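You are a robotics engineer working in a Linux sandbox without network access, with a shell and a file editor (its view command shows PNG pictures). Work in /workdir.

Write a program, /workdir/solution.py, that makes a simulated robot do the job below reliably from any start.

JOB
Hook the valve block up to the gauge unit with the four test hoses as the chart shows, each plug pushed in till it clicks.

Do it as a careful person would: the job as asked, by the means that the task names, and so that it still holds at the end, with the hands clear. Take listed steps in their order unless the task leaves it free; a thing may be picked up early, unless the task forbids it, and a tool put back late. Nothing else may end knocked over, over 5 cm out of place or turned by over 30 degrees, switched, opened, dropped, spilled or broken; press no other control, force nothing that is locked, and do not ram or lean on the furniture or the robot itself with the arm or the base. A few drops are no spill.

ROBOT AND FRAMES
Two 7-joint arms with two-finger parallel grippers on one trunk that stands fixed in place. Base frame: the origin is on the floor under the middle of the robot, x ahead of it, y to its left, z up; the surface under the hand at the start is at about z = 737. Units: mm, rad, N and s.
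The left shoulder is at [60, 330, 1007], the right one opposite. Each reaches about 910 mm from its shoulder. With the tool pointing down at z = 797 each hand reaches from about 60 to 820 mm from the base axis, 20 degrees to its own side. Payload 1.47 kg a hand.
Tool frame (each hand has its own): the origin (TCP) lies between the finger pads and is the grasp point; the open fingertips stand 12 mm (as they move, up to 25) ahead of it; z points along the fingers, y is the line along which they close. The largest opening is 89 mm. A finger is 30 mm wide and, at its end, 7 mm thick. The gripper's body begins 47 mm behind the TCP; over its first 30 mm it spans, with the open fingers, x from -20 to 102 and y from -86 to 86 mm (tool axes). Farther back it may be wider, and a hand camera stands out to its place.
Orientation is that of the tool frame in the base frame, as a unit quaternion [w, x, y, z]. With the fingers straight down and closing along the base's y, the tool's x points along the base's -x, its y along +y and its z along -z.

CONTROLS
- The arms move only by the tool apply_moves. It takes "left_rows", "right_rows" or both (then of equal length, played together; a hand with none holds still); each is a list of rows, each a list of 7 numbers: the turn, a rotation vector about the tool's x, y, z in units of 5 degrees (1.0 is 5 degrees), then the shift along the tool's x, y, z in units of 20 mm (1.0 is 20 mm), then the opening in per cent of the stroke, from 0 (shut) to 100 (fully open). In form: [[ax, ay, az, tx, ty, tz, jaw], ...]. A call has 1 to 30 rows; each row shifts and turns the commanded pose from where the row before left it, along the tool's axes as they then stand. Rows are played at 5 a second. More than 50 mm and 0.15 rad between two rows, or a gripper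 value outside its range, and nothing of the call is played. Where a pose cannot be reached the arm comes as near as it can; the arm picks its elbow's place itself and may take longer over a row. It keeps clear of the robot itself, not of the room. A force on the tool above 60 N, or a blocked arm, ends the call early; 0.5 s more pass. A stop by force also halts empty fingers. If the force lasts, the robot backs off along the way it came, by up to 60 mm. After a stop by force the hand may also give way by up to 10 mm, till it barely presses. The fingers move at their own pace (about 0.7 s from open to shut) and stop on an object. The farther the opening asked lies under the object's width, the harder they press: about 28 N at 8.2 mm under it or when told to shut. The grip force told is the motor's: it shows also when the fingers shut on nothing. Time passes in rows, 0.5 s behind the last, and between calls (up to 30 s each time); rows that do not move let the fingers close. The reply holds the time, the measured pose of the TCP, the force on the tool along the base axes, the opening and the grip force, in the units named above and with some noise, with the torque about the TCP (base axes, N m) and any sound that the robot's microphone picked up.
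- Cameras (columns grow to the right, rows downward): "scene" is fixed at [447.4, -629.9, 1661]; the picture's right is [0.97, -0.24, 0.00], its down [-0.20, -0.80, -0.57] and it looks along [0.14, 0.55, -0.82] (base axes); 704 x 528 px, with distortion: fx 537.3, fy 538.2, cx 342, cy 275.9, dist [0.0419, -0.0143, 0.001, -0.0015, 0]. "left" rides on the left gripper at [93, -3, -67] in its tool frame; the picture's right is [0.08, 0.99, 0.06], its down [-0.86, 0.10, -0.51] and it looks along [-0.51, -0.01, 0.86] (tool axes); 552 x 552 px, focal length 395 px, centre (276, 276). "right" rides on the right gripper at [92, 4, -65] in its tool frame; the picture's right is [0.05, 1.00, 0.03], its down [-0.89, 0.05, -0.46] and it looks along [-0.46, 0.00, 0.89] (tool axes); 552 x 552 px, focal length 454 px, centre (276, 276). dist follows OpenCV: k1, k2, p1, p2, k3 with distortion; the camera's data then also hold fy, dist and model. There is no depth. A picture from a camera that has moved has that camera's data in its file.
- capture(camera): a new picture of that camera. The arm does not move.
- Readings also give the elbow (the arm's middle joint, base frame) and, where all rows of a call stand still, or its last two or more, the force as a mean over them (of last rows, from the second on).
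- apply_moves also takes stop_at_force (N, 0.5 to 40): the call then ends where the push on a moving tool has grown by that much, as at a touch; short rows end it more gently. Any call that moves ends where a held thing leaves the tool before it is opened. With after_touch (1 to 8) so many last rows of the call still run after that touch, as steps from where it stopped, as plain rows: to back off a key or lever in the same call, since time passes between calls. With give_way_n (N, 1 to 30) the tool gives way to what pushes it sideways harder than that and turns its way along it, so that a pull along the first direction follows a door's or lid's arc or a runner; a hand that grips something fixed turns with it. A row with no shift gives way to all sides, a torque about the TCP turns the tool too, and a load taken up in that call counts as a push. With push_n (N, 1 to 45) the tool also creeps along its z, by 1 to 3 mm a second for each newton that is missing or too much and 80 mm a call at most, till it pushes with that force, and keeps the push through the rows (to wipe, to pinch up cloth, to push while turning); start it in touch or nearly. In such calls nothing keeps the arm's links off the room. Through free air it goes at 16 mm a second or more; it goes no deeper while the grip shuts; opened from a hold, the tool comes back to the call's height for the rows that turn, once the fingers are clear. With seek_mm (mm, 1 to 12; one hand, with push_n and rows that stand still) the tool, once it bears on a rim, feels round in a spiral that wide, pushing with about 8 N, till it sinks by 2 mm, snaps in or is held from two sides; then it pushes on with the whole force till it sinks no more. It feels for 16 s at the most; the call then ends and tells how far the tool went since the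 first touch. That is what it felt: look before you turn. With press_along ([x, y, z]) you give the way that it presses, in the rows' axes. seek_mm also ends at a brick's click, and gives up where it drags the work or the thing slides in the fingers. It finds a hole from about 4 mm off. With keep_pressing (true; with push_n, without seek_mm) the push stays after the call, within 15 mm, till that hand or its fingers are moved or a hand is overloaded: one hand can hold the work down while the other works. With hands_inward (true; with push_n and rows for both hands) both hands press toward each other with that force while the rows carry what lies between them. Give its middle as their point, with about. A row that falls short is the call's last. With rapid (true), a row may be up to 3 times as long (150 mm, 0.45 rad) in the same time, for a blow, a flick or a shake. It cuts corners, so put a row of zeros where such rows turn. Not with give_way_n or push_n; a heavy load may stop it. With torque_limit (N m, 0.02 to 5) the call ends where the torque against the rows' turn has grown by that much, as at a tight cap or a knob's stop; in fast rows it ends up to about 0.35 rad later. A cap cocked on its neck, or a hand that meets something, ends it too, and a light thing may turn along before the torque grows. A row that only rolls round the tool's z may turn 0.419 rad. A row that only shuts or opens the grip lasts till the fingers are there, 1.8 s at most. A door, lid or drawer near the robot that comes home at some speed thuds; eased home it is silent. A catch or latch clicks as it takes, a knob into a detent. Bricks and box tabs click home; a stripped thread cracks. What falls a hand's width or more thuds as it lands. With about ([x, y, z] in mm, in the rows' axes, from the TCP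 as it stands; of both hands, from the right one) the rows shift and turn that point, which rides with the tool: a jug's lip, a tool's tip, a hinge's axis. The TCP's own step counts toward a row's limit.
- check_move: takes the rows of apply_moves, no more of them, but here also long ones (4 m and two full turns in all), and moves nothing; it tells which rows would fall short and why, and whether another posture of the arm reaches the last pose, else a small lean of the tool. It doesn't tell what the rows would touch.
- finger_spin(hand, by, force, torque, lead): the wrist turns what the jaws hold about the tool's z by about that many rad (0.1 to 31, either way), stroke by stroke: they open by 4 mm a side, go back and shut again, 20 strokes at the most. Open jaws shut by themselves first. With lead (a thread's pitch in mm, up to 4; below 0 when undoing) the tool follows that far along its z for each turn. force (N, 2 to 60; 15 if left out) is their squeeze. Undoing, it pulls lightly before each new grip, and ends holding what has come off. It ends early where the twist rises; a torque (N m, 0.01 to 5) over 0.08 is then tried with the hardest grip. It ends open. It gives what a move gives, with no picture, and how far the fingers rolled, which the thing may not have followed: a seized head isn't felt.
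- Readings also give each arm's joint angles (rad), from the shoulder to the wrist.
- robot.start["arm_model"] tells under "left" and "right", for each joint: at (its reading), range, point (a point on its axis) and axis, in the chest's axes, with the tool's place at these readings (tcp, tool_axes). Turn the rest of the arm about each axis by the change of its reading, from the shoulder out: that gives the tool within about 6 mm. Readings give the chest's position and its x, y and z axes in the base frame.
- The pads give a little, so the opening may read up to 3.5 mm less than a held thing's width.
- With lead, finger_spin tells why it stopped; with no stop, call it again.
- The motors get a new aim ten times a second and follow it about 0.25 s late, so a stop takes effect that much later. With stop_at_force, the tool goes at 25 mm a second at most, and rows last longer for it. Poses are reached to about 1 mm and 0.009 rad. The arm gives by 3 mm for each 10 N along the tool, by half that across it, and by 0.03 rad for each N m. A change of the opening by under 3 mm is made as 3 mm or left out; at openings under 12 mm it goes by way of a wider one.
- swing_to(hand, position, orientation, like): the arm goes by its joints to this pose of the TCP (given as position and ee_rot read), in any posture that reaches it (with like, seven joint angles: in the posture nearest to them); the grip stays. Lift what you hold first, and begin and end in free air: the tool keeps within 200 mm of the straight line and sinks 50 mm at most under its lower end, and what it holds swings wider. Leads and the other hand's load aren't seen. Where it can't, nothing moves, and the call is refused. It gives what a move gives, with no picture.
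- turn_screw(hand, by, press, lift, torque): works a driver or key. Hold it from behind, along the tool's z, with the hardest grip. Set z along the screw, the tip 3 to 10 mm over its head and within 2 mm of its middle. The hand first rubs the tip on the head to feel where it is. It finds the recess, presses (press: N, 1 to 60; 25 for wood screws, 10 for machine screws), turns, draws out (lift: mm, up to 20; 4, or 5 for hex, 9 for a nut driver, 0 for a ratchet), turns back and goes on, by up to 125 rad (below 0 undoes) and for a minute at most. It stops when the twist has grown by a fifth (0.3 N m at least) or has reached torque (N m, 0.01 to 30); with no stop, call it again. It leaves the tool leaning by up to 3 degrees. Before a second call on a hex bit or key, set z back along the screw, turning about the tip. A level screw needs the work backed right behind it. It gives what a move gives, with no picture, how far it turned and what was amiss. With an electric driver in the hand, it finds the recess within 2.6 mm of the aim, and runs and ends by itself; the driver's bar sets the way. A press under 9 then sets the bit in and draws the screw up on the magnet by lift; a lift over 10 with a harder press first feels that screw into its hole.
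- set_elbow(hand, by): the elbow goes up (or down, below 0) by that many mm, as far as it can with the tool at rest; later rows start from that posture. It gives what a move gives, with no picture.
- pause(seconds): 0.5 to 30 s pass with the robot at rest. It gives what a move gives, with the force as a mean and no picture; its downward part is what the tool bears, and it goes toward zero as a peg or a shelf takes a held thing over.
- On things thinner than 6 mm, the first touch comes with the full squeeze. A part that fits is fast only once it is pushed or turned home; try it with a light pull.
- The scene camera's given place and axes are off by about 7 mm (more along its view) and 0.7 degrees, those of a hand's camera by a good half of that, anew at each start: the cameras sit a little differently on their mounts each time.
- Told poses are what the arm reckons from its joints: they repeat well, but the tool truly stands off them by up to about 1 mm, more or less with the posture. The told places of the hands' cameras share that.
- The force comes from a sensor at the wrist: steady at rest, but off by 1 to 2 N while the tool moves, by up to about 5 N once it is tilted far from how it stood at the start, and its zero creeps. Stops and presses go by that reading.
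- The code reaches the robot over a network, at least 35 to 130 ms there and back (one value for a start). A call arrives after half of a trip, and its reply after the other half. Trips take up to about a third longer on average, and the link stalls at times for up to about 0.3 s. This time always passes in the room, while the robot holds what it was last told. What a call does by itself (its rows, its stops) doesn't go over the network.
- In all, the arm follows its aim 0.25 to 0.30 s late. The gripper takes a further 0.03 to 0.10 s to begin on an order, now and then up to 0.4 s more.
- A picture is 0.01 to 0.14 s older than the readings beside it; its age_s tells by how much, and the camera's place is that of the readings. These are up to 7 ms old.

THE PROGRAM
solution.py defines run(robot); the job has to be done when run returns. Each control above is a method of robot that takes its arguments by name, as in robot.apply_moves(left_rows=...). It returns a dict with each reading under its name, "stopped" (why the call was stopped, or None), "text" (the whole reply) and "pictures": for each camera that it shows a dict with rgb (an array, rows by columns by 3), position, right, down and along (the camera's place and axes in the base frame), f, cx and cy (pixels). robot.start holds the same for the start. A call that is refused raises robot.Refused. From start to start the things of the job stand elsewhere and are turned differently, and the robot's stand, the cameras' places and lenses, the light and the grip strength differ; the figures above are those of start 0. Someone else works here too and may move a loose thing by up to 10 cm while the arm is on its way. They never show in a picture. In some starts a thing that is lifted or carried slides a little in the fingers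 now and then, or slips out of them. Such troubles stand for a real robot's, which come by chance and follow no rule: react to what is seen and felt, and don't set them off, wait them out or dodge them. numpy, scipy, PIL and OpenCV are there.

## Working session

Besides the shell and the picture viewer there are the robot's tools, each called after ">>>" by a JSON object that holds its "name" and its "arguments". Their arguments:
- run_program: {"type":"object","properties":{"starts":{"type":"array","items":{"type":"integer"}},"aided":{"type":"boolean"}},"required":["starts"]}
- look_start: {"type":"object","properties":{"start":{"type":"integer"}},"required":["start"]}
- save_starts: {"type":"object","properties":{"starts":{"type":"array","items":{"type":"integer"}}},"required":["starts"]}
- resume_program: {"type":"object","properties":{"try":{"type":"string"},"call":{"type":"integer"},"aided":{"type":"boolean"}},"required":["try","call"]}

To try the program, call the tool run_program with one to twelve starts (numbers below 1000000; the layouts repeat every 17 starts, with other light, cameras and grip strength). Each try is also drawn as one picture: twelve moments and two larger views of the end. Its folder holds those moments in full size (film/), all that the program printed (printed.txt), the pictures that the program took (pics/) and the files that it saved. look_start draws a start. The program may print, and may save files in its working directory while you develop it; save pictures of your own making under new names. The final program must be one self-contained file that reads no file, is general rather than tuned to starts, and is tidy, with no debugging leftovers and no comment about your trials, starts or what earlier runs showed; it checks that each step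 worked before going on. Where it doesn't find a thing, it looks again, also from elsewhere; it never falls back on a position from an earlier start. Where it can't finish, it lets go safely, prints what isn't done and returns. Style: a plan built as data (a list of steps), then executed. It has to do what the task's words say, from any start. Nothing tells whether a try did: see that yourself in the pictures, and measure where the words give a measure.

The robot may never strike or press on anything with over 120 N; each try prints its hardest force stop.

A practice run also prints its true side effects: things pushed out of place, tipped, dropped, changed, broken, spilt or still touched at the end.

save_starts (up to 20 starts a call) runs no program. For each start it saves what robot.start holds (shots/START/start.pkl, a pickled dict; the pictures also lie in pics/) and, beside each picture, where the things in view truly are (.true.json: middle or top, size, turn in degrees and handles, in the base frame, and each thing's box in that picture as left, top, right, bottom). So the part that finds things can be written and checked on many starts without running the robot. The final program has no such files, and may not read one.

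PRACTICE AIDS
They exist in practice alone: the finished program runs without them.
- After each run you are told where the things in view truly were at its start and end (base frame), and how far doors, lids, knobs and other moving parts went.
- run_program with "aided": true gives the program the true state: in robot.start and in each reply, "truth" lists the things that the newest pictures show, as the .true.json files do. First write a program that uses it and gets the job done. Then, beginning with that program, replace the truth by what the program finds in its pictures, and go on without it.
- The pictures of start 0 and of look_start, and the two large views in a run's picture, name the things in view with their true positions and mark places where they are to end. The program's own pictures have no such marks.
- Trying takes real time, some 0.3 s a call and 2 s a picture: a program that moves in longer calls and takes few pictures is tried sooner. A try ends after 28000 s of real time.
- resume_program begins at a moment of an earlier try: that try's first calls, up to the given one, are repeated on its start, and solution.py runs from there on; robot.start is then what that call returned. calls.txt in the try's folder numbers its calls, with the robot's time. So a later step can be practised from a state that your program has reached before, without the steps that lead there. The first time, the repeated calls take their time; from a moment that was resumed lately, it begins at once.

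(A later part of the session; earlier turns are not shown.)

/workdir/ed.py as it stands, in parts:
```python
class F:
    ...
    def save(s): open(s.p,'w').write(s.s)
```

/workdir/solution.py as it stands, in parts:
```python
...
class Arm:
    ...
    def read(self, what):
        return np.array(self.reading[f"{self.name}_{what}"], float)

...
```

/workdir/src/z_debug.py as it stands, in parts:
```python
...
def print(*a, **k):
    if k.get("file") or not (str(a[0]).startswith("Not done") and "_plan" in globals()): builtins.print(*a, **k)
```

>>> {"name": "run_program", "arguments": {"starts": [204,205,206,207,208,209,210,211,212,213,218,220]}}

```text
start 204: the program ran to its end; ended at 683 s after 406 calls; force stops 0; side effects: none; picture: runs/045_start204/film.png
truly, at the start (base frame, mm): red gauge hose middle [630.0, -188.0, 740.0]; red hose plug middle [569.0, 49.0, 744.0], turned 141.0 degrees; red hose plug middle [658.0, -446.0, 744.0], turned 119.0 degrees; green gauge hose middle [449.0, -130.0, 741.0]; green hose plug middle [503.0, 133.0, 744.0], turned 71.0 degrees; green hose plug middle [442.0, -396.0, 744.0], turned 64.0 degrees; white gauge hose middle [681.0, -119.0, 740.0]; white hose plug middle [624.0, 146.0, 744.0], turned 121.0 degrees; white hose plug middle [698.0, -391.0, 744.0], turned 74.0 degrees; blue gauge hose middle [439.0, -48.0, 740.0]; blue hose plug middle [379.0, 212.0, 744.0], turned 84.0 degrees; blue hose plug middle [526.0, -296.0, 744.0], turned 135.0 degrees; gauge unit middle [760.0, -233.0, 813.0], turned -79.0 degrees
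truly, at the end (base frame, mm): red gauge hose middle [595.0, -73.0, 752.0]; red hose plug middle [685.0, 129.0, 781.0], turned 35.0 degrees; red hose plug middle [694.0, -208.0, 781.0], turned 167.0 degrees; green gauge hose middle [594.0, -122.0, 756.0]; green hose plug middle [689.0, 78.0, 781.0], turned 35.0 degrees; green hose plug middle [709.0, -282.0, 782.0], turned 17.0 degrees; white gauge hose middle [586.0, -52.0, 752.0]; white hose plug middle [693.0, 27.0, 781.0], turned 82.0 degrees; white hose plug middle [679.0, -133.0, 781.0], turned 150.0 degrees; blue gauge hose middle [597.0, -193.0, 754.0]; blue hose plug middle [697.0, -24.0, 782.0], turned 97.0 degrees; blue hose plug middle [724.0, -357.0, 781.0], turned 101.0 degrees; gauge unit middle [759.0, -233.0, 813.0], turned -79.0 degrees
truly, parts that move: bag sealer time dial turns from 0 (shut) to 120 (open) degrees: 120 at the start, 120 to 120 on the way, 120 at the end
All eight plugs have clicked into the ports that the chart shows.

start 205: the program ran to its end; ended at 712 s after 417 calls; force stops 0; side effects: none; picture: runs/045_start205/film.png
truly, at the start (base frame, mm): red gauge hose middle [586.0, -240.0, 749.0]; red hose plug middle [554.0, 34.0, 753.0], turned 95.0 degrees; red hose plug middle [608.0, -516.0, 753.0], turned 95.0 degrees; green gauge hose middle [426.0, -183.0, 748.0]; green hose plug middle [417.0, 77.0, 753.0], turned 65.0 degrees; green hose plug middle [368.0, -446.0, 753.0], turned 84.0 degrees; white gauge hose middle [617.0, -106.0, 748.0]; white hose plug middle [576.0, 145.0, 753.0], turned 168.0 degrees; white hose plug middle [641.0, -374.0, 753.0], turned 107.0 degrees; blue gauge hose middle [590.0, -209.0, 750.0];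 blue hose plug middle [604.0, 26.0, 753.0], turned -67.0 degrees; blue hose plug middle [509.0, -453.0, 753.0], turned 42.0 degrees; gauge unit middle [717.0, -285.0, 820.0], turned -93.0 degrees
truly, at the end (base frame, mm): red gauge hose middle [554.0, -104.0, 761.0]; red hose plug middle [682.0, 68.0, 789.0], turned 78.0 degrees; red hose plug middle [661.0, -244.0, 789.0], turned 117.0 degrees; green gauge hose middle [547.0, -149.0, 763.0]; green hose plug middle [680.0, 17.0, 789.0], turned 35.0 degrees; green hose plug middle [657.0, -319.0, 789.0], turned 145.0 degrees; white gauge hose middle [581.0, -65.0, 766.0]; white hose plug middle [679.0, -33.0, 790.0], turned -89.0 degrees; white hose plug middle [665.0, -168.0, 789.0], turned -83.0 degrees; blue gauge hose middle [558.0, -210.0, 764.0]; blue hose plug middle [676.0, -84.0, 789.0], turned 165.0 degrees; blue hose plug middle [652.0, -395.0, 790.0], turned 179.0 degrees; gauge unit middle [717.0, -285.0, 820.0], turned -93.0 degrees
truly, parts that move: bag sealer arm turns from -24 (shut) to 0 (open) degrees: -24 at the start, -24 to -24 on the way, -24 at the end
All eight plugs have clicked into the ports that the chart shows.

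start 206: the program ran to its end; ended at 646 s after 389 calls; force stops 0; side effects: none; picture: runs/045_start206/film.png
truly, at the start (base frame, mm): red gauge hose middle [579.0, -57.0, 749.0]; red hose plug middle [556.0, 210.0, 752.0], turned 85.0 degrees; red hose plug middle [562.0, -320.0, 752.0], turned 113.0 degrees; green gauge hose middle [459.0, -18.0, 750.0]; green hose plug middle [423.0, 243.0, 752.0], turned 128.0 degrees; green hose plug middle [509.0, -280.0, 753.0], turned 41.0 degrees; white gauge hose middle [616.0, -11.0, 749.0]; white hose plug middle [675.0, 212.0, 753.0], turned 151.0 degrees; white hose plug middle [654.0, -271.0, 752.0], turned 84.0 degrees; blue gauge hose middle [480.0, 15.0, 750.0]; blue hose plug middle [545.0, 276.0, 752.0], turned 64.0 degrees; blue hose plug middle [420.0, -243.0, 752.0], turned 53.0 degrees
truly, at the end (base frame, mm): red gauge hose middle [580.0, 21.0, 759.0]; red hose plug middle [680.0, 209.0, 786.0], turned 61.0 degrees; red hose plug middle [703.0, -116.0, 786.0], turned 132.0 degrees; green gauge hose middle [588.0, -25.0, 766.0]; green hose plug middle [683.0, 163.0, 786.0], turned 74.0 degrees; green hose plug middle [719.0, -182.0, 786.0], turned 119.0 degrees; white gauge hose middle [560.0, 21.0, 759.0]; white hose plug middle [685.0, 118.0, 786.0], turned 79.0 degrees; white hose plug middle [688.0, -48.0, 786.0], turned 132.0 degrees; blue gauge hose middle [597.0, -90.0, 764.0]; blue hose plug middle [688.0, 72.0, 786.0], turned 16.0 degrees; blue hose plug middle [733.0, -250.0, 786.0], turned 40.0 degrees
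truly, parts that move: bag sealer time dial turns from 0 (shut) to 120 (open) degrees: 120 at the start, 120 to 120 on the way, 120 at the end
connect('blue', 'valve block', 3): it slipped out of the fingers
All eight plugs have clicked into the ports that the chart shows.

start 207: the program ran to its end; ended at 596 s after 371 calls; force stops 0; side effects: none; picture: runs/045_start207/film.png
truly, at the start (base frame, mm): red gauge hose middle [511.0, 12.0, 738.0]; red hose plug middle [520.0, 289.0, 743.0], turned 87.0 degrees; red hose plug middle [497.0, -264.0, 743.0], turned 86.0 degrees; green gauge hose middle [502.0, -138.0, 740.0]; green hose plug middle [456.0, 132.0, 743.0], turned 117.0 degrees; green hose plug middle [548.0, -410.0, 743.0], turned 100.0 degrees; white gauge hose middle [641.0, -127.0, 740.0]; white hose plug middle [600.0, 146.0, 743.0], turned 101.0 degrees; white hose plug middle [673.0, -401.0, 743.0], turned 96.0 degrees; blue gauge hose middle [632.0, -39.0, 740.0]; blue hose plug middle [637.0, 233.0, 743.0], turned 102.0 degrees; blue hose plug middle [589.0, -309.0, 743.0], turned 74.0 degrees
truly, at the end (base frame, mm): red gauge hose middle [566.0, -11.0, 752.0]; red hose plug middle [659.0, 178.0, 779.0], turned 17.0 degrees; red hose plug middle [684.0, -183.0, 779.0], turned 178.0 degrees; green gauge hose middle [581.0, -77.0, 753.0]; green hose plug middle [662.0, 128.0, 779.0], turned 2.0 degrees; green hose plug middle [699.0, -256.0, 780.0], turned 30.0 degrees; white gauge hose middle [588.0, -82.0, 754.0]; white hose plug middle [664.0, 78.0, 779.0], turned 35.0 degrees; white hose plug middle [669.0, -110.0, 779.0], turned 121.0 degrees; blue gauge hose middle [608.0, -136.0, 753.0];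 blue hose plug middle [666.0, 28.0, 779.0], turned -87.0 degrees; blue hose plug middle [714.0, -329.0, 779.0], turned -112.0 degrees
truly, parts that move: bag sealer time dial turns from 0 (shut) to 120 (open) degrees: -0 at the start, -0 to -0 on the way, -0 at the end; bag sealer arm turns from -24 (shut) to 0 (open) degrees: -24 at the start, -24 to -24 on the way, -24 at the end
All eight plugs have clicked into the ports that the chart shows.

start 208: the program ran to its end; ended at 545 s after 342 calls; force stops 0; side effects: none; picture: runs/045_start208/film.png
truly, at the start (base frame, mm): red gauge hose middle [607.0, -43.0, 737.0]; red hose plug middle [541.0, 200.0, 741.0], turned 109.0 degrees; red hose plug middle [587.0, -306.0, 741.0], turned 97.0 degrees; green gauge hose middle [508.0, -137.0, 737.0]; green hose plug middle [529.0, 101.0, 741.0], turned 123.0 degrees; green hose plug middle [508.0, -395.0, 741.0], turned 95.0 degrees; white gauge hose middle [633.0, 24.0, 737.0]; white hose plug middle [640.0, 280.0, 741.0], turned 47.0 degrees; white hose plug middle [669.0, -245.0, 741.0], turned 105.0 degrees; blue gauge hose middle [522.0, 13.0, 738.0]; blue hose plug middle [509.0, 286.0, 741.0], turned 99.0 degrees; blue hose plug middle [562.0, -258.0, 741.0], turned 99.0 degrees
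truly, at the end (base frame, mm): red gauge hose middle [608.0, -17.0, 750.0]; red hose plug middle [708.0, 176.0, 777.0], turned -4.0 degrees; red hose plug middle [718.0, -133.0, 777.0], turned 126.0 degrees; green gauge hose middle [602.0, -56.0, 751.0]; green hose plug middle [710.0, 126.0, 777.0], turned 22.0 degrees; green hose plug middle [728.0, -207.0, 777.0], turned 52.0 degrees; white gauge hose middle [606.0, 10.0, 751.0]; white hose plug middle [711.0, 77.0, 777.0], turned -79.0 degrees; white hose plug middle [707.0, -59.0, 777.0], turned -81.0 degrees; blue gauge hose middle [612.0, -121.0, 753.0]; blue hose plug middle [710.0, 27.0, 778.0], turned 179.0 degrees; blue hose plug middle [739.0, -280.0, 777.0], turned 99.0 degrees
All eight plugs have clicked into the ports that the chart shows.

start 209: the program ran to its end; ended at 607 s after 358 calls; force stops 0; side effects: none; picture: runs/045_start209/film.png
truly, at the start (base frame, mm): red gauge hose middle [657.0, -94.0, 741.0]; red hose plug middle [580.0, 167.0, 743.0], turned 10.0 degrees; red hose plug middle [681.0, -359.0, 743.0], turned 171.0 degrees; green gauge hose middle [433.0, 48.0, 739.0]; green hose plug middle [426.0, 280.0, 743.0], turned 125.0 degrees; green hose plug middle [388.0, -194.0, 743.0], turned 88.0 degrees; white gauge hose middle [671.0, 46.0, 739.0]; white hose plug middle [698.0, 320.0, 743.0], turned 84.0 degrees; white hose plug middle [634.0, -227.0, 743.0], turned 85.0 degrees; blue gauge hose middle [532.0, -70.0, 740.0]; blue hose plug middle [631.0, 139.0, 743.0], turned -57.0 degrees; blue hose plug middle [513.0, -318.0, 743.0], turned 80.0 degrees; gauge unit middle [747.0, -171.0, 809.0], turned -83.0 degrees; bag sealer time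 dial middle [654.0, -545.0, 929.0], turned to 60.0 degrees (shut 0.0, open 120.0)
truly, at the end (base frame, mm): red gauge hose middle [596.0, 15.0, 751.0]; red hose plug middle [702.0, 216.0, 779.0], turned -88.0 degrees; red hose plug middle [687.0, -141.0, 779.0], turned -82.0 degrees; green gauge hose middle [599.0, -19.0, 762.0]; green hose plug middle [704.0, 167.0, 779.0], turned 22.0 degrees; green hose plug middle [696.0, -214.0, 778.0], turned 162.0 degrees; white gauge hose middle [605.0, 26.0, 753.0]; white hose plug middle [704.0, 118.0, 779.0], turned -113.0 degrees; white hose plug middle [678.0, -68.0, 779.0], turned -82.0 degrees; blue gauge hose middle [595.0, -106.0, 753.0]; blue hose plug middle [707.0, 68.0, 779.0], turned -24.0 degrees; blue hose plug middle [706.0, -288.0, 779.0], turned -121.0 degrees; gauge unit middle [747.0, -171.0, 809.0], turned -83.0 degrees; bag sealer time dial middle [654.0, -545.0, 929.0], turned to 60.0 degrees (shut 0.0, open 120.0)
truly, parts that move: bag sealer time dial turns from 0 (shut) to 120 (open) degrees: 60 at the start, 60 to 60 on the way, 60 at the end
All eight plugs have clicked into the ports that the chart shows.

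start 210: the program ran to its end; ended at 637 s after 391 calls; force stops 0; side effects: none; picture: runs/045_start210/film.png
truly, at the start (base frame, mm): red gauge hose middle [629.0, 4.0, 746.0]; red hose plug middle [654.0, 276.0, 750.0], turned 84.0 degrees; red hose plug middle [598.0, -268.0, 750.0], turned 83.0 degrees; green gauge hose middle [404.0, 65.0, 746.0]; green hose plug middle [428.0, 331.0, 750.0], turned 103.0 degrees; green hose plug middle [368.0, -203.0, 750.0], turned 95.0 degrees; white gauge hose middle [603.0, 64.0, 747.0]; white hose plug middle [559.0, 329.0, 750.0], turned 110.0 degrees; white hose plug middle [662.0, -196.0, 750.0], turned -57.0 degrees; blue gauge hose middle [537.0, 15.0, 746.0]; blue hose plug middle [527.0, 278.0, 750.0], turned 91.0 degrees; blue hose plug middle [482.0, -241.0, 750.0], turned 116.0 degrees
truly, at the end (base frame, mm): red gauge hose middle [639.0, 46.0, 755.0]; red hose plug middle [676.0, 240.0, 783.0], turned -88.0 degrees; red hose plug middle [718.0, -48.0, 783.0], turned 82.0 degrees; green gauge hose middle [577.0, 30.0, 760.0]; green hose plug middle [679.0, 196.0, 782.0], turned 2.0 degrees; green hose plug middle [721.0, -115.0, 782.0], turned 140.0 degrees; white gauge hose middle [590.0, 33.0, 758.0]; white hose plug middle [681.0, 151.0, 782.0], turned 10.0 degrees; white hose plug middle [714.0, 19.0, 782.0], turned 120.0 degrees; blue gauge hose middle [594.0, -56.0, 758.0]; blue hose plug middle [684.0, 106.0, 783.0], turned -78.0 degrees; blue hose plug middle [723.0, -183.0, 783.0], turned 39.0 degrees
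truly, parts that move: bag sealer time dial turns from 0 (shut) to 120 (open) degrees: 120 at the start, 120 to 120 on the way, 120 at the end; bag sealer arm turns from -24 (shut) to 0 (open) degrees: -24 at the start, -24 to -24 on the way, -24 at the end
All eight plugs have clicked into the ports that the chart shows.

start 211: the program ran to its end; ended at 746 s after 453 calls; force stops 0; side effects: none; picture: runs/045_start211/film.png
truly, at the start (base frame, mm): red gauge hose middle [529.0, 67.0, 735.0]; red hose plug middle [522.0, 331.0, 740.0], turned 93.0 degrees; red hose plug middle [631.0, -168.0, 740.0], turned 94.0 degrees; green gauge hose middle [360.0, 33.0, 735.0]; green hose plug middle [331.0, 302.0, 740.0], turned 71.0 degrees; green hose plug middle [427.0, -227.0, 740.0], turned 126.0 degrees; white gauge hose middle [637.0, -59.0, 735.0]; white hose plug middle [623.0, 198.0, 740.0], turned 53.0 degrees; white hose plug middle [679.0, -316.0, 740.0], turned 137.0 degrees; blue gauge hose middle [516.0, -61.0, 735.0]; blue hose plug middle [441.0, 206.0, 740.0], turned 106.0 degrees; blue hose plug middle [596.0, -326.0, 740.0], turned 106.0 degrees
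truly, at the end (base frame, mm): red gauge hose middle [568.0, 60.0, 746.0]; red hose plug middle [674.0, 239.0, 777.0], turned 91.0 degrees; red hose plug middle [674.0, -115.0, 776.0], turned -119.0 degrees; green gauge hose middle [574.0, -10.0, 752.0]; green hose plug middle [678.0, 188.0, 776.0], turned 0.0 degrees; green hose plug middle [683.0, -191.0, 776.0], turned 158.0 degrees; white gauge hose middle [587.0, -26.0, 752.0]; white hose plug middle [682.0, 138.0, 776.0], turned 42.0 degrees; white hose plug middle [663.0, -40.0, 776.0], turned -80.0 degrees; blue gauge hose middle [575.0, -89.0, 750.0]; blue hose plug middle [684.0, 87.0, 776.0], turned 21.0 degrees; blue hose plug middle [693.0, -266.0, 777.0], turned 41.0 degrees
truly, parts that move: bag sealer time dial turns from 0 (shut) to 120 (open) degrees: 60 at the start, 60 to 60 on the way, 60 at the end; bag sealer arm turns from -24 (shut) to 0 (open) degrees: -24 at the start, -24 to -24 on the way, -24 at the end
connect('red', 'gauge unit', 1): it slipped out of the fingers
All eight plugs have clicked into the ports that the chart shows.

start 212: the program ran to its end; ended at 802 s after 473 calls; force stops 0; side effects: none; picture: runs/045_start212/film.png
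truly, at the start (base frame, mm): red gauge hose middle [608.0, -104.0, 740.0]; red hose plug middle [691.0, 148.0, 744.0], turned 78.0 degrees; red hose plug middle [557.0, -315.0, 744.0], turned -150.0 degrees; green gauge hose middle [408.0, 68.0, 740.0]; green hose plug middle [389.0, 304.0, 744.0], turned 118.0 degrees; green hose plug middle [418.0, -187.0, 744.0], turned 103.0 degrees; white gauge hose middle [598.0, 29.0, 741.0]; white hose plug middle [568.0, 304.0, 744.0], turned 95.0 degrees; white hose plug middle [630.0, -245.0, 744.0], turned 103.0 degrees; blue gauge hose middle [565.0, -62.0, 741.0]; blue hose plug middle [541.0, 206.0, 744.0], turned 108.0 degrees; blue hose plug middle [474.0, -299.0, 744.0], turned -150.0 degrees; gauge unit middle [747.0, -197.0, 810.0], turned -91.0 degrees
truly, at the end (base frame, mm): red gauge hose middle [594.0, 8.0, 755.0]; red hose plug middle [709.0, 195.0, 780.0], turned 61.0 degrees; red hose plug middle [692.0, -159.0, 780.0], turned 90.0 degrees; green gauge hose middle [598.0, -40.0, 763.0]; green hose plug middle [705.0, 146.0, 780.0], turned -23.0 degrees; green hose plug middle [691.0, -233.0, 779.0], turned -91.0 degrees; white gauge hose middle [559.0, 2.0, 752.0]; white hose plug middle [701.0, 97.0, 780.0], turned -94.0 degrees; white hose plug middle [693.0, -86.0, 779.0], turned -91.0 degrees; blue gauge hose middle [592.0, -107.0, 754.0]; blue hose plug middle [697.0, 48.0, 780.0], turned -94.0 degrees; blue hose plug middle [690.0, -307.0, 780.0], turned 88.0 degrees; gauge unit middle [747.0, -197.0, 810.0], turned -91.0 degrees
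truly, parts that move: bag sealer arm turns from -24 (shut) to 0 (open) degrees: -24 at the start, -24 to -24 on the way, -24 at the end
All eight plugs have clicked into the ports that the chart shows.

start 213: the program ran to its end; ended at 607 s after 362 calls; force stops 0; side effects: none; picture: runs/045_start213/film.png
truly, at the start (base frame, mm): red gauge hose middle [525.0, 26.0, 741.0]; red hose plug middle [555.0, 296.0, 746.0], turned 94.0 degrees; red hose plug middle [567.0, -227.0, 746.0], turned 125.0 degrees; green gauge hose middle [479.0, -76.0, 741.0]; green hose plug middle [504.0, 172.0, 746.0], turned 47.0 degrees; green hose plug middle [512.0, -335.0, 746.0], turned 64.0 degrees; white gauge hose middle [659.0, -3.0, 741.0]; white hose plug middle [654.0, 260.0, 746.0], turned 133.0 degrees; white hose plug middle [633.0, -277.0, 746.0], turned 91.0 degrees; blue gauge hose middle [604.0, -25.0, 741.0]; blue hose plug middle [610.0, 252.0, 746.0], turned 89.0 degrees; blue hose plug middle [604.0, -303.0, 746.0], turned 89.0 degrees; bag sealer time dial middle [611.0, -584.0, 931.0], turned to 120.0 degrees (shut 0.0, open 120.0)
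truly, at the end (base frame, mm): red gauge hose middle [593.0, -3.0, 754.0]; red hose plug middle [713.0, 174.0, 783.0], turned 5.0 degrees; red hose plug middle [696.0, -181.0, 783.0], turned 122.0 degrees; green gauge hose middle [602.0, -70.0, 756.0]; green hose plug middle [711.0, 123.0, 783.0], turned -75.0 degrees; green hose plug middle [697.0, -258.0, 783.0], turned 49.0 degrees; white gauge hose middle [631.0, -52.0, 756.0]; white hose plug middle [707.0, 72.0, 783.0], turned -52.0 degrees; white hose plug middle [696.0, -105.0, 783.0], turned -89.0 degrees; blue gauge hose middle [614.0, -132.0, 754.0]; blue hose plug middle [705.0, 20.0, 783.0], turned 86.0 degrees; blue hose plug middle [699.0, -335.0, 783.0], turned 90.0 degrees; bag sealer time dial middle [611.0, -584.0, 931.0], turned to 120.0 degrees (shut 0.0, open 120.0)
truly, parts that move: bag sealer time dial turns from 0 (shut) to 120 (open) degrees: 120 at the start, 120 to 120 on the way, 120 at the end
All eight plugs have clicked into the ports that the chart shows.

start 218: the program ran to its end; ended at 869 s after 530 calls; force stops 0; side effects: none; picture: runs/045_start218/film.png
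truly, at the start (base frame, mm): red gauge hose middle [585.0, -4.0, 736.0]; red hose plug middle [661.0, 253.0, 740.0], turned 58.0 degrees; red hose plug middle [593.0, -248.0, 740.0], turned -85.0 degrees; green gauge hose middle [499.0, -50.0, 735.0]; green hose plug middle [518.0, 199.0, 740.0], turned 112.0 degrees; green hose plug middle [484.0, -308.0, 740.0], turned 67.0 degrees; white gauge hose middle [688.0, -122.0, 735.0]; white hose plug middle [644.0, 153.0, 740.0], turned 100.0 degrees; white hose plug middle [724.0, -397.0, 743.0], turned 149.0 degrees; blue gauge hose middle [556.0, -90.0, 735.0]; blue hose plug middle [558.0, 179.0, 740.0], turned 95.0 degrees; blue hose plug middle [509.0, -361.0, 740.0], turned 83.0 degrees; gauge unit middle [744.0, -186.0, 810.0], turned -96.0 degrees
truly, at the end (base frame, mm): red gauge hose middle [593.0, 5.0, 748.0]; red hose plug middle [706.0, 171.0, 777.0], turned 16.0 degrees; red hose plug middle [708.0, -145.0, 777.0], turned 95.0 degrees; green gauge hose middle [585.0, -50.0, 750.0]; green hose plug middle [704.0, 120.0, 777.0], turned -13.0 degrees; green hose plug middle [707.0, -222.0, 777.0], turned 99.0 degrees; white gauge hose middle [642.0, -71.0, 749.0]; white hose plug middle [703.0, 68.0, 777.0], turned -88.0 degrees; white hose plug middle [709.0, -67.0, 777.0], turned -93.0 degrees; blue gauge hose middle [601.0, -116.0, 752.0]; blue hose plug middle [700.0, 17.0, 778.0], turned 135.0 degrees; blue hose plug middle [704.0, -299.0, 778.0], turned 87.0 degrees; gauge unit middle [766.0, -184.0, 809.0], turned -91.0 degrees
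truly, parts that move: bag sealer time dial turns from 0 (shut) to 120 (open) degrees: 60 at the start, 60 to 60 on the way, 60 at the end; bag sealer arm turns from -24 (shut) to 0 (open) degrees: -24 at the start, -24 to -24 on the way, -24 at the end
draw_out('white', 'gauge unit'): it slipped out of the fingers
All eight plugs have clicked into the ports that the chart shows.

start 220: the program ran to its end; ended at 677 s after 429 calls; force stops 0; side effects: none; picture: runs/045_start220/film.png
truly, at the start (base frame, mm): red gauge hose middle [634.0, -91.0, 744.0]; red hose plug middle [584.0, 136.0, 748.0], turned 143.0 degrees; red hose plug middle [631.0, -357.0, 748.0], turned 90.0 degrees; green gauge hose middle [541.0, -14.0, 743.0]; green hose plug middle [548.0, 262.0, 748.0], turned 90.0 degrees; green hose plug middle [539.0, -291.0, 748.0], turned 90.0 degrees; white gauge hose middle [436.0, 70.0, 744.0]; white hose plug middle [172.0, 82.0, 741.0], turned -121.0 degrees; white hose plug middle [699.0, 0.0, 748.0], turned 172.0 degrees; blue gauge hose middle [623.0, -153.0, 744.0]; blue hose plug middle [608.0, 107.0, 752.0], turned 133.0 degrees; blue hose plug middle [715.0, -413.0, 748.0], turned 111.0 degrees
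truly, at the end (base frame, mm): red gauge hose middle [599.0, -25.0, 756.0]; red hose plug middle [687.0, 173.0, 784.0], turned -48.0 degrees; red hose plug middle [715.0, -139.0, 783.0], turned -165.0 degrees; green gauge hose middle [587.0, -50.0, 758.0]; green hose plug middle [693.0, 123.0, 784.0], turned -16.0 degrees; green hose plug middle [722.0, -213.0, 784.0], turned -147.0 degrees; white gauge hose middle [600.0, -12.0, 766.0]; white hose plug middle [709.0, -65.0, 784.0], turned -81.0 degrees; white hose plug middle [698.0, 74.0, 784.0], turned -83.0 degrees; blue gauge hose middle [626.0, -133.0, 757.0]; blue hose plug middle [704.0, 25.0, 784.0], turned 71.0 degrees; blue hose plug middle [728.0, -288.0, 784.0], turned -83.0 degrees
truly, parts that move: bag sealer arm turns from -24 (shut) to 0 (open) degrees: -24 at the start, -24 to -24 on the way, -24 at the end
All eight plugs have clicked into the ports that the chart shows.
```

```bash
cd /workdir && wc -l solution.py && md5sum solution.py && ls runs | tail -15 && python3 -c "import ast;ast.parse(open('solution.py').read());print('ok')" && grep -n -i -E "open\(|truth|debug|pickle|start [0-9]|trial|earlier run" solution.py | head
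```

```text
1951 solution.py
d8ea27f156dd01b0f49dda5b3850bc1e  solution.py
044_start186
044_start187
044_start194
045_start204
045_start205
045_start206
045_start207
045_start208
045_start209
045_start210
045_start211
045_start212
045_start213
045_start218
045_start220
ok
```

>>> {"name": "run_program", "arguments": {"starts": [214,215,216,217,219]}}

```text
start 214: the program ran to its end; ended at 799 s after 482 calls; force stops 0; side effects: none; picture: runs/046_start214/film.png
truly, at the start (base frame, mm): red gauge hose middle [620.0, -164.0, 750.0]; red hose plug middle [695.0, 72.0, 754.0], turned -141.0 degrees; red hose plug middle [598.0, -423.0, 754.0], turned 51.0 degrees; green gauge hose middle [420.0, -42.0, 749.0]; green hose plug middle [434.0, 232.0, 754.0], turned 78.0 degrees; green hose plug middle [412.0, -317.0, 754.0], turned 98.0 degrees; white gauge hose middle [650.0, -132.0, 749.0]; white hose plug middle [622.0, 143.0, 754.0], turned 96.0 degrees; white hose plug middle [674.0, -408.0, 754.0], turned 96.0 degrees; blue gauge hose middle [536.0, 5.0, 749.0]; blue hose plug middle [610.0, 222.0, 754.0], turned 26.0 degrees; blue hose plug middle [594.0, -251.0, 754.0], turned 100.0 degrees; gauge unit middle [741.0, -203.0, 821.0], turned -99.0 degrees
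truly, at the end (base frame, mm): red gauge hose middle [604.0, -5.0, 771.0]; red hose plug middle [707.0, 164.0, 790.0], turned -90.0 degrees; red hose plug middle [691.0, -158.0, 790.0], turned -99.0 degrees; green gauge hose middle [573.0, -52.0, 766.0]; green hose plug middle [708.0, 114.0, 790.0], turned 26.0 degrees; green hose plug middle [679.0, -232.0, 790.0], turned -1.0 degrees; white gauge hose middle [586.0, -49.0, 770.0]; white hose plug middle [707.0, 64.0, 790.0], turned 30.0 degrees; white hose plug middle [702.0, -84.0, 790.0], turned -99.0 degrees; blue gauge hose middle [570.0, -118.0, 762.0]; blue hose plug middle [706.0, 14.0, 790.0], turned 5.0 degrees; blue hose plug middle [668.0, -306.0, 790.0], turned -133.0 degrees; gauge unit middle [741.0, -203.0, 821.0], turned -99.0 degrees
truly, parts that move: bag sealer time dial turns from 0 (shut) to 120 (open) degrees: 60 at the start, 60 to 60 on the way, 60 at the end
All eight plugs have clicked into the ports that the chart shows.

start 215: the program ran to its end; ended at 671 s after 407 calls; force stops 0; side effects: none; picture: runs/046_start215/film.png
truly, at the start (base frame, mm): red gauge hose middle [607.0, 26.0, 751.0]; red hose plug middle [656.0, 290.0, 755.0], turned 73.0 degrees; red hose plug middle [555.0, -237.0, 755.0], turned 93.0 degrees; green gauge hose middle [500.0, -84.0, 751.0]; green hose plug middle [453.0, 187.0, 755.0], turned 100.0 degrees; green hose plug middle [553.0, -354.0, 755.0], turned 101.0 degrees; white gauge hose middle [633.0, -74.0, 751.0]; white hose plug middle [691.0, 194.0, 755.0], turned 74.0 degrees; white hose plug middle [595.0, -343.0, 755.0], turned 94.0 degrees; blue gauge hose middle [556.0, -72.0, 752.0]; blue hose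 plug middle [527.0, 150.0, 755.0], turned 22.0 degrees; blue hose plug middle [450.0, -310.0, 755.0], turned 67.0 degrees
truly, at the end (base frame, mm): red gauge hose middle [577.0, 42.0, 763.0]; red hose plug middle [696.0, 186.0, 790.0], turned 53.0 degrees; red hose plug middle [659.0, -119.0, 790.0], turned 81.0 degrees; green gauge hose middle [560.0, -33.0, 763.0]; green hose plug middle [694.0, 139.0, 790.0], turned -21.0 degrees; green hose plug middle [643.0, -189.0, 789.0], turned 83.0 degrees; white gauge hose middle [543.0, 4.0, 765.0]; white hose plug middle [691.0, 91.0, 790.0], turned -93.0 degrees; white hose plug middle [674.0, -49.0, 789.0], turned 96.0 degrees; blue gauge hose middle [562.0, -71.0, 766.0]; blue hose plug middle [689.0, 44.0, 790.0], turned -17.0 degrees; blue hose plug middle [627.0, -258.0, 790.0], turned -171.0 degrees
truly, parts that move: bag sealer time dial turns from 0 (shut) to 120 (open) degrees: 120 at the start, 120 to 120 on the way, 120 at the end; bag sealer arm turns from -24 (shut) to 0 (open) degrees: -24 at the start, -24 to -24 on the way, -24 at the end
All eight plugs have clicked into the ports that the chart shows.

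start 216: the program ran to its end; ended at 570 s after 349 calls; force stops 0; side effects: none; picture: runs/046_start216/film.png
truly, at the start (base frame, mm): red gauge hose middle [570.0, -20.0, 746.0]; red hose plug middle [621.0, 251.0, 751.0], turned 78.0 degrees; red hose plug middle [513.0, -290.0, 751.0], turned 78.0 degrees; green gauge hose middle [422.0, -41.0, 746.0]; green hose plug middle [439.0, 227.0, 751.0], turned 99.0 degrees; green hose plug middle [395.0, -302.0, 751.0], turned 60.0 degrees; white gauge hose middle [652.0, -189.0, 746.0]; white hose plug middle [618.0, 76.0, 751.0], turned 94.0 degrees; white hose plug middle [707.0, -449.0, 751.0], turned -90.0 degrees; blue gauge hose middle [571.0, -162.0, 747.0]; blue hose plug middle [494.0, 93.0, 751.0], turned 116.0 degrees; blue hose plug middle [572.0, -432.0, 751.0], turned 96.0 degrees
truly, at the end (base frame, mm): red gauge hose middle [575.0, -37.0, 760.0]; red hose plug middle [682.0, 140.0, 786.0], turned -16.0 degrees; red hose plug middle [699.0, -205.0, 786.0], turned 151.0 degrees; green gauge hose middle [583.0, -98.0, 762.0]; green hose plug middle [683.0, 91.0, 786.0], turned -53.0 degrees; green hose plug middle [703.0, -279.0, 786.0], turned 114.0 degrees; white gauge hose middle [649.0, -133.0, 762.0]; white hose plug middle [685.0, 42.0, 786.0], turned -56.0 degrees; white hose plug middle [695.0, -132.0, 786.0], turned 95.0 degrees; blue gauge hose middle [585.0, -190.0, 760.0]; blue hose plug middle [686.0, -7.0, 786.0], turned 39.0 degrees; blue hose plug middle [707.0, -352.0, 786.0], turned 9.0 degrees
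truly, parts that move: bag sealer arm turns from -24 (shut) to 0 (open) degrees: -24 at the start, -24 to -24 on the way, -24 at the end
All eight plugs have clicked into the ports that the chart shows.

start 217: the program ran to its end; ended at 743 s after 425 calls; force stops 0; side effects: none; picture: runs/046_start217/film.png
truly, at the start (base frame, mm): red gauge hose middle [650.0, -126.0, 746.0]; red hose plug middle [594.0, 133.0, 749.0], turned 176.0 degrees; red hose plug middle [700.0, -367.0, 749.0], turned -79.0 degrees; green gauge hose middle [421.0, 7.0, 745.0]; green hose plug middle [414.0, 268.0, 748.0], turned -22.0 degrees; green hose plug middle [408.0, -264.0, 748.0], turned 99.0 degrees; white gauge hose middle [618.0, -27.0, 745.0]; white hose plug middle [679.0, 230.0, 748.0], turned 62.0 degrees; white hose plug middle [649.0, -288.0, 748.0], turned 79.0 degrees; blue gauge hose middle [481.0, -1.0, 744.0]; blue hose plug middle [470.0, 267.0, 748.0], turned 103.0 degrees; blue hose plug middle [541.0, -259.0, 748.0], turned 114.0 degrees; gauge unit middle [740.0, -172.0, 809.0], turned -89.0 degrees
truly, at the end (base frame, mm): red gauge hose middle [582.0, -19.0, 757.0]; red hose plug middle [671.0, 175.0, 781.0], turned 92.0 degrees; red hose plug middle [685.0, -137.0, 781.0], turned -99.0 degrees; green gauge hose middle [560.0, -48.0, 760.0]; green hose plug middle [675.0, 130.0, 781.0], turned 80.0 degrees; green hose plug middle [684.0, -205.0, 781.0], turned 41.0 degrees; white gauge hose middle [552.0, -33.0, 755.0]; white hose plug middle [678.0, 85.0, 781.0], turned 14.0 degrees; white hose plug middle [685.0, -70.0, 781.0], turned -173.0 degrees; blue gauge hose middle [557.0, -115.0, 758.0]; blue hose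 plug middle [681.0, 40.0, 781.0], turned 20.0 degrees; blue hose plug middle [682.0, -272.0, 781.0], turned 163.0 degrees; gauge unit middle [736.0, -171.0, 809.0], turned -91.0 degrees
truly, parts that move: bag sealer arm turns from -24 (shut) to 0 (open) degrees: -24 at the start, -24 to -24 on the way, -24 at the end
All eight plugs have clicked into the ports that the chart shows.

start 219: the program ran to its end; ended at 652 s after 423 calls; force stops 0; side effects: none; picture: runs/046_start219/film.png
truly, at the start (base frame, mm): red gauge hose middle [592.0, -123.0, 734.0]; red hose plug middle [622.0, 142.0, 739.0], turned 95.0 degrees; red hose plug middle [567.0, -389.0, 739.0], turned 100.0 degrees; green gauge hose middle [380.0, -143.0, 734.0]; green hose plug middle [410.0, 111.0, 739.0], turned 79.0 degrees; green hose plug middle [447.0, -391.0, 739.0], turned 113.0 degrees; white gauge hose middle [622.0, -166.0, 734.0]; white hose plug middle [655.0, 109.0, 739.0], turned 89.0 degrees; white hose plug middle [595.0, -441.0, 739.0], turned 76.0 degrees; blue gauge hose middle [520.0, -60.0, 734.0]; blue hose plug middle [594.0, 172.0, 739.0], turned 37.0 degrees; blue hose plug middle [480.0, -318.0, 739.0], turned 57.0 degrees
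truly, at the end (base frame, mm): red gauge hose middle [577.0, -42.0, 745.0]; red hose plug middle [687.0, 122.0, 777.0], turned 45.0 degrees; red hose plug middle [679.0, -216.0, 776.0], turned 83.0 degrees; green gauge hose middle [556.0, -105.0, 753.0]; green hose plug middle [683.0, 71.0, 777.0], turned 38.0 degrees; green hose plug middle [661.0, -291.0, 776.0], turned 83.0 degrees; white gauge hose middle [558.0, -99.0, 749.0]; white hose plug middle [681.0, 19.0, 776.0], turned -17.0 degrees; white hose plug middle [696.0, -140.0, 776.0], turned 120.0 degrees; blue gauge hose middle [557.0, -160.0, 749.0]; blue hose plug middle [678.0, -32.0, 777.0], turned -66.0 degrees; blue hose plug middle [644.0, -367.0, 777.0], turned 61.0 degrees
truly, parts that move: bag sealer time dial turns from 0 (shut) to 120 (open) degrees: -0 at the start, -0 to -0 on the way, -0 at the end
All eight plugs have clicked into the ports that the chart shows.
```

View /workdir/runs/046_start214/film.png

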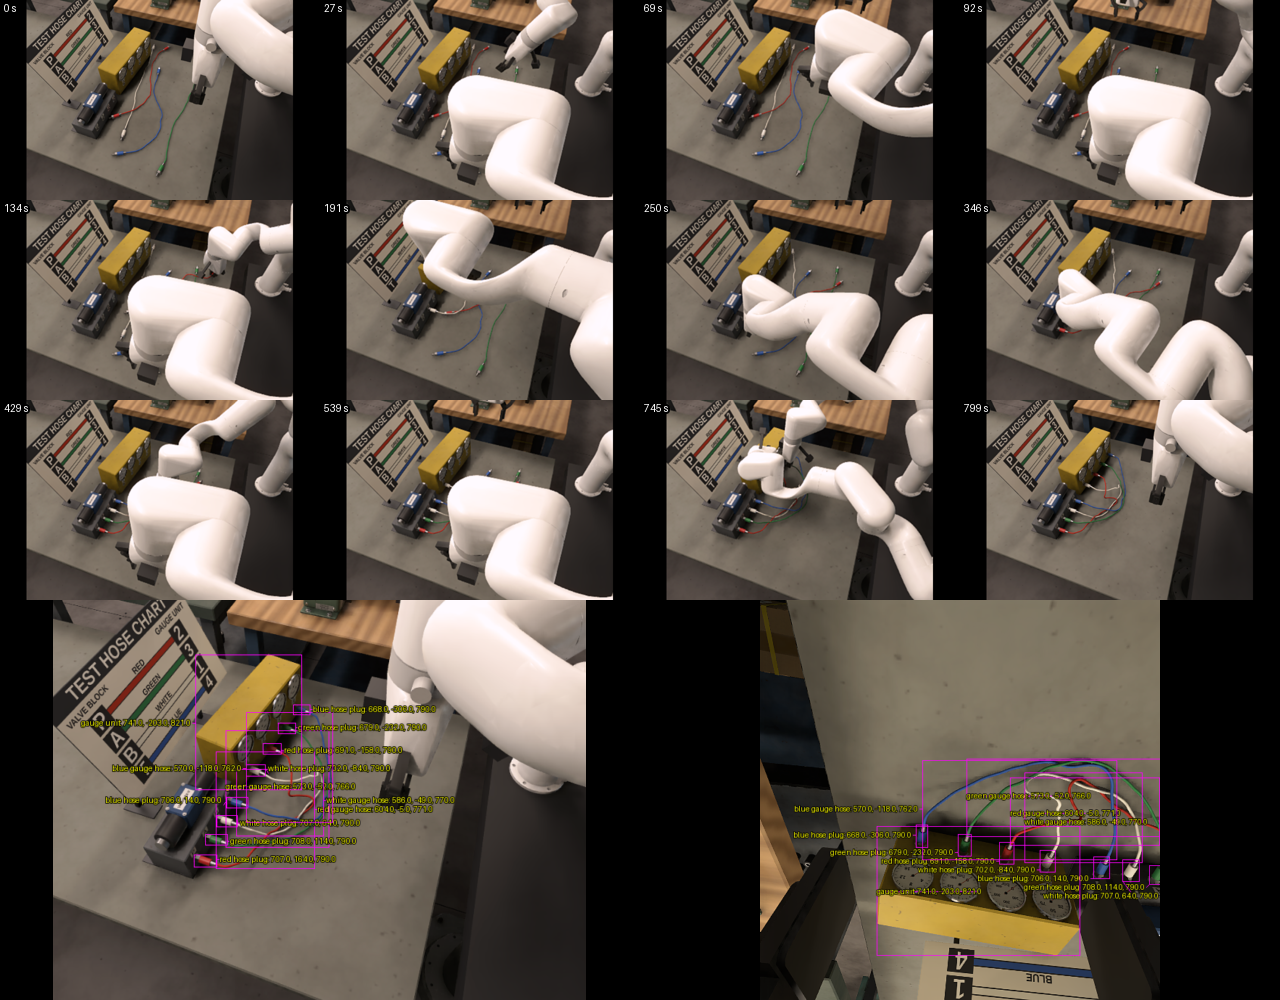

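```bash
cd /workdir && for d in runs/045_* runs/046_*; do echo "== $d: $(cat $d/printed.txt | tr '\n' '|')"; done; ls runs/046_start214; ls runs/046_start214/film; ls runs/046_start214/pics | head -30; head -5 runs/046_start214/calls.txt | cut -c1-400
```

```text
== runs/045_start204: All eight plugs have clicked into the ports that the chart shows.|
== runs/045_start205: All eight plugs have clicked into the ports that the chart shows.|
== runs/045_start206: connect('blue', 'valve block', 3): it slipped out of the fingers|All eight plugs have clicked into the ports that the chart shows.|
== runs/045_start207: All eight plugs have clicked into the ports that the chart shows.|
== runs/045_start208: All eight plugs have clicked into the ports that the chart shows.|
== runs/045_start209: All eight plugs have clicked into the ports that the chart shows.|
== runs/045_start210: All eight plugs have clicked into the ports that the chart shows.|
== runs/045_start211: connect('red', 'gauge unit', 1): it slipped out of the fingers|All eight plugs have clicked into the ports that the chart shows.|
== runs/045_start212: All eight plugs have clicked into the ports that the chart shows.|
== runs/045_start213: All eight plugs have clicked into the ports that the chart shows.|
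== runs/045_start218: draw_out('white', 'gauge unit'): it slipped out of the fingers|All eight plugs have clicked into the ports that the chart shows.|
== runs/045_start220: All eight plugs have clicked into the ports that the chart shows.|
== runs/046_start214: All eight plugs have clicked into the ports that the chart shows.|
== runs/046_start215: All eight plugs have clicked into the ports that the chart shows.|
== runs/046_start216: All eight plugs have clicked into the ports that the chart shows.|
== runs/046_start217: All eight plugs have clicked into the ports that the chart shows.|
== runs/046_start219: All eight plugs have clicked into the ports that the chart shows.|
calls.txt
film
film.png
pics
printed.txt
solution.py
00_0s.png
01_27s.png
02_69s.png
03_92s.png
04_134s.png
05_191s.png
06_250s.png
07_346s.png
08_429s.png
09_539s.png
10_745s.png
11_799s.png
000_left.json
000_left.png
000_right.json
000_right.png
000_scene.json
000_scene.png
005_left.json
005_left.png
007_left.json
007_left.png
009_left.json
009_left.png
012_left.json
012_left.png
014_left.json
014_left.png
017_left.json
017_left.png
022_right.json
022_right.png
024_right.json
024_right.png
026_right.json
026_right.png
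029_right.json
029_right.png
031_right.json
031_right.png
034_right.json
034_right.png
1 0.9 s apply_moves
2 3.9 s apply_moves
3 6.0 s apply_moves
4 6.0 s capture
5 8.8 s apply_moves
```

```bash
cd /workdir && md5sum solution.py runs/045_start204/solution.py runs/046_start219/solution.py && python3 -c "
import glob
from PIL import Image, ImageDraw
ims=[]
for s in (215,216,217,219):
    f=sorted(glob.glob(f'runs/046_start{s}/film/*.png'))[-1]
    im=Image.open(f).convert('RGB').resize((704,528)); ImageDraw.Draw(im).text((5,5),str(s),fill=(255,255,0)); ims.append(im)
m=Image.new('RGB',(1408,1056))
for i,im in enumerate(ims): m.paste(im,(704*(i%2),528*(i//2)))
m.save('ends_046.png')
"
```

```text
d8ea27f156dd01b0f49dda5b3850bc1e  solution.py
d8ea27f156dd01b0f49dda5b3850bc1e  runs/045_start204/solution.py
d8ea27f156dd01b0f49dda5b3850bc1e  runs/046_start219/solution.py
```

View /workdir/ends_046.png

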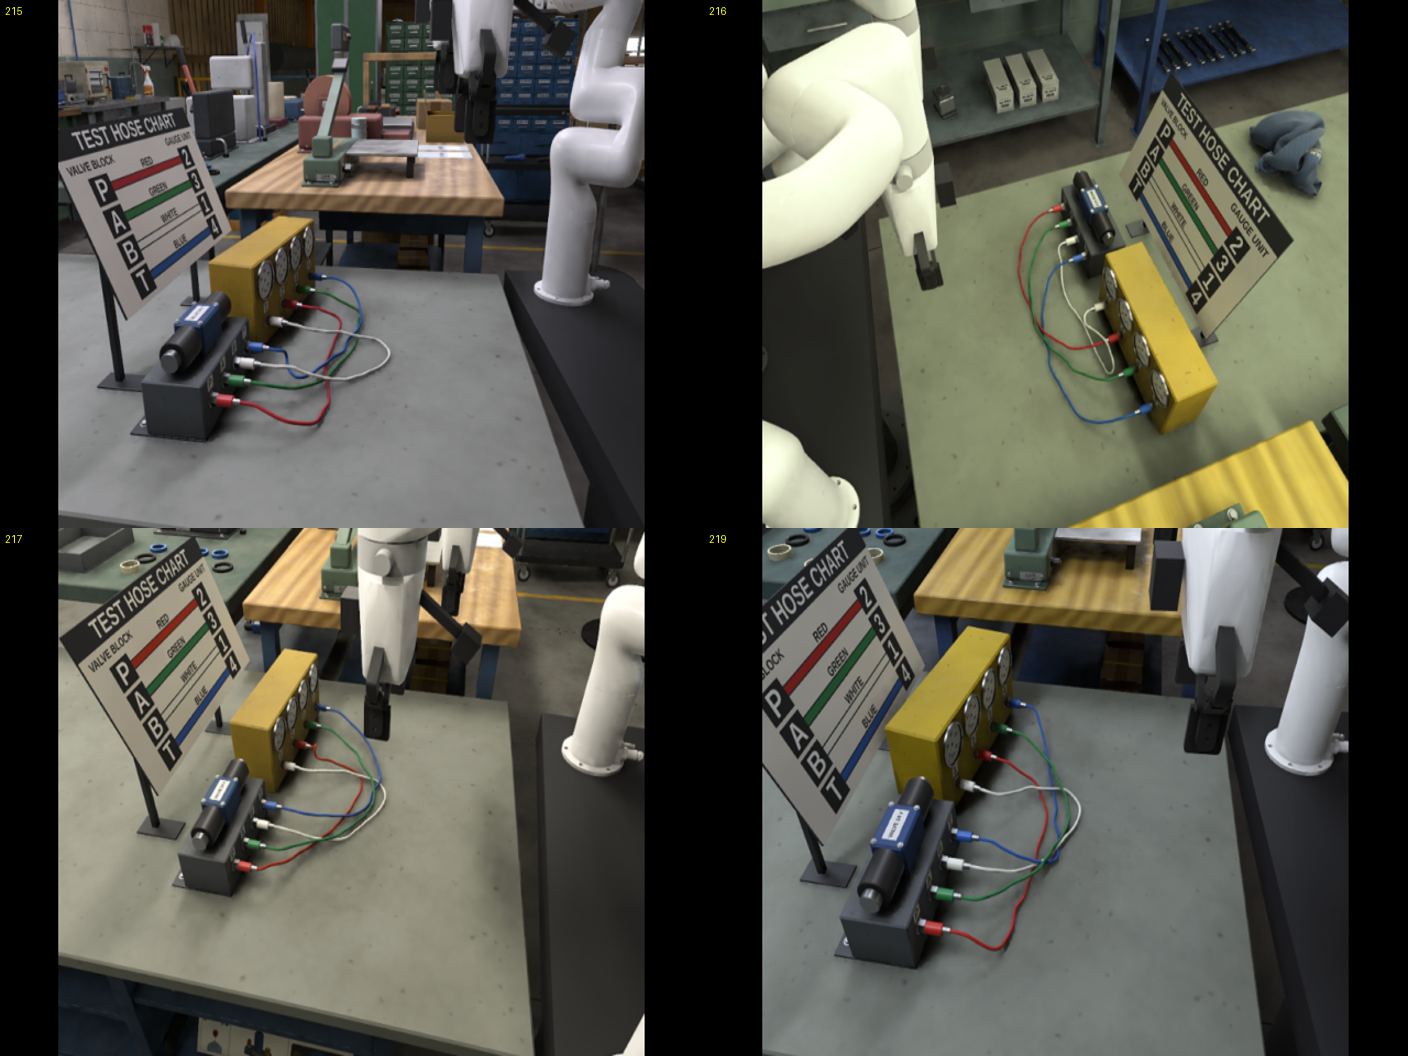

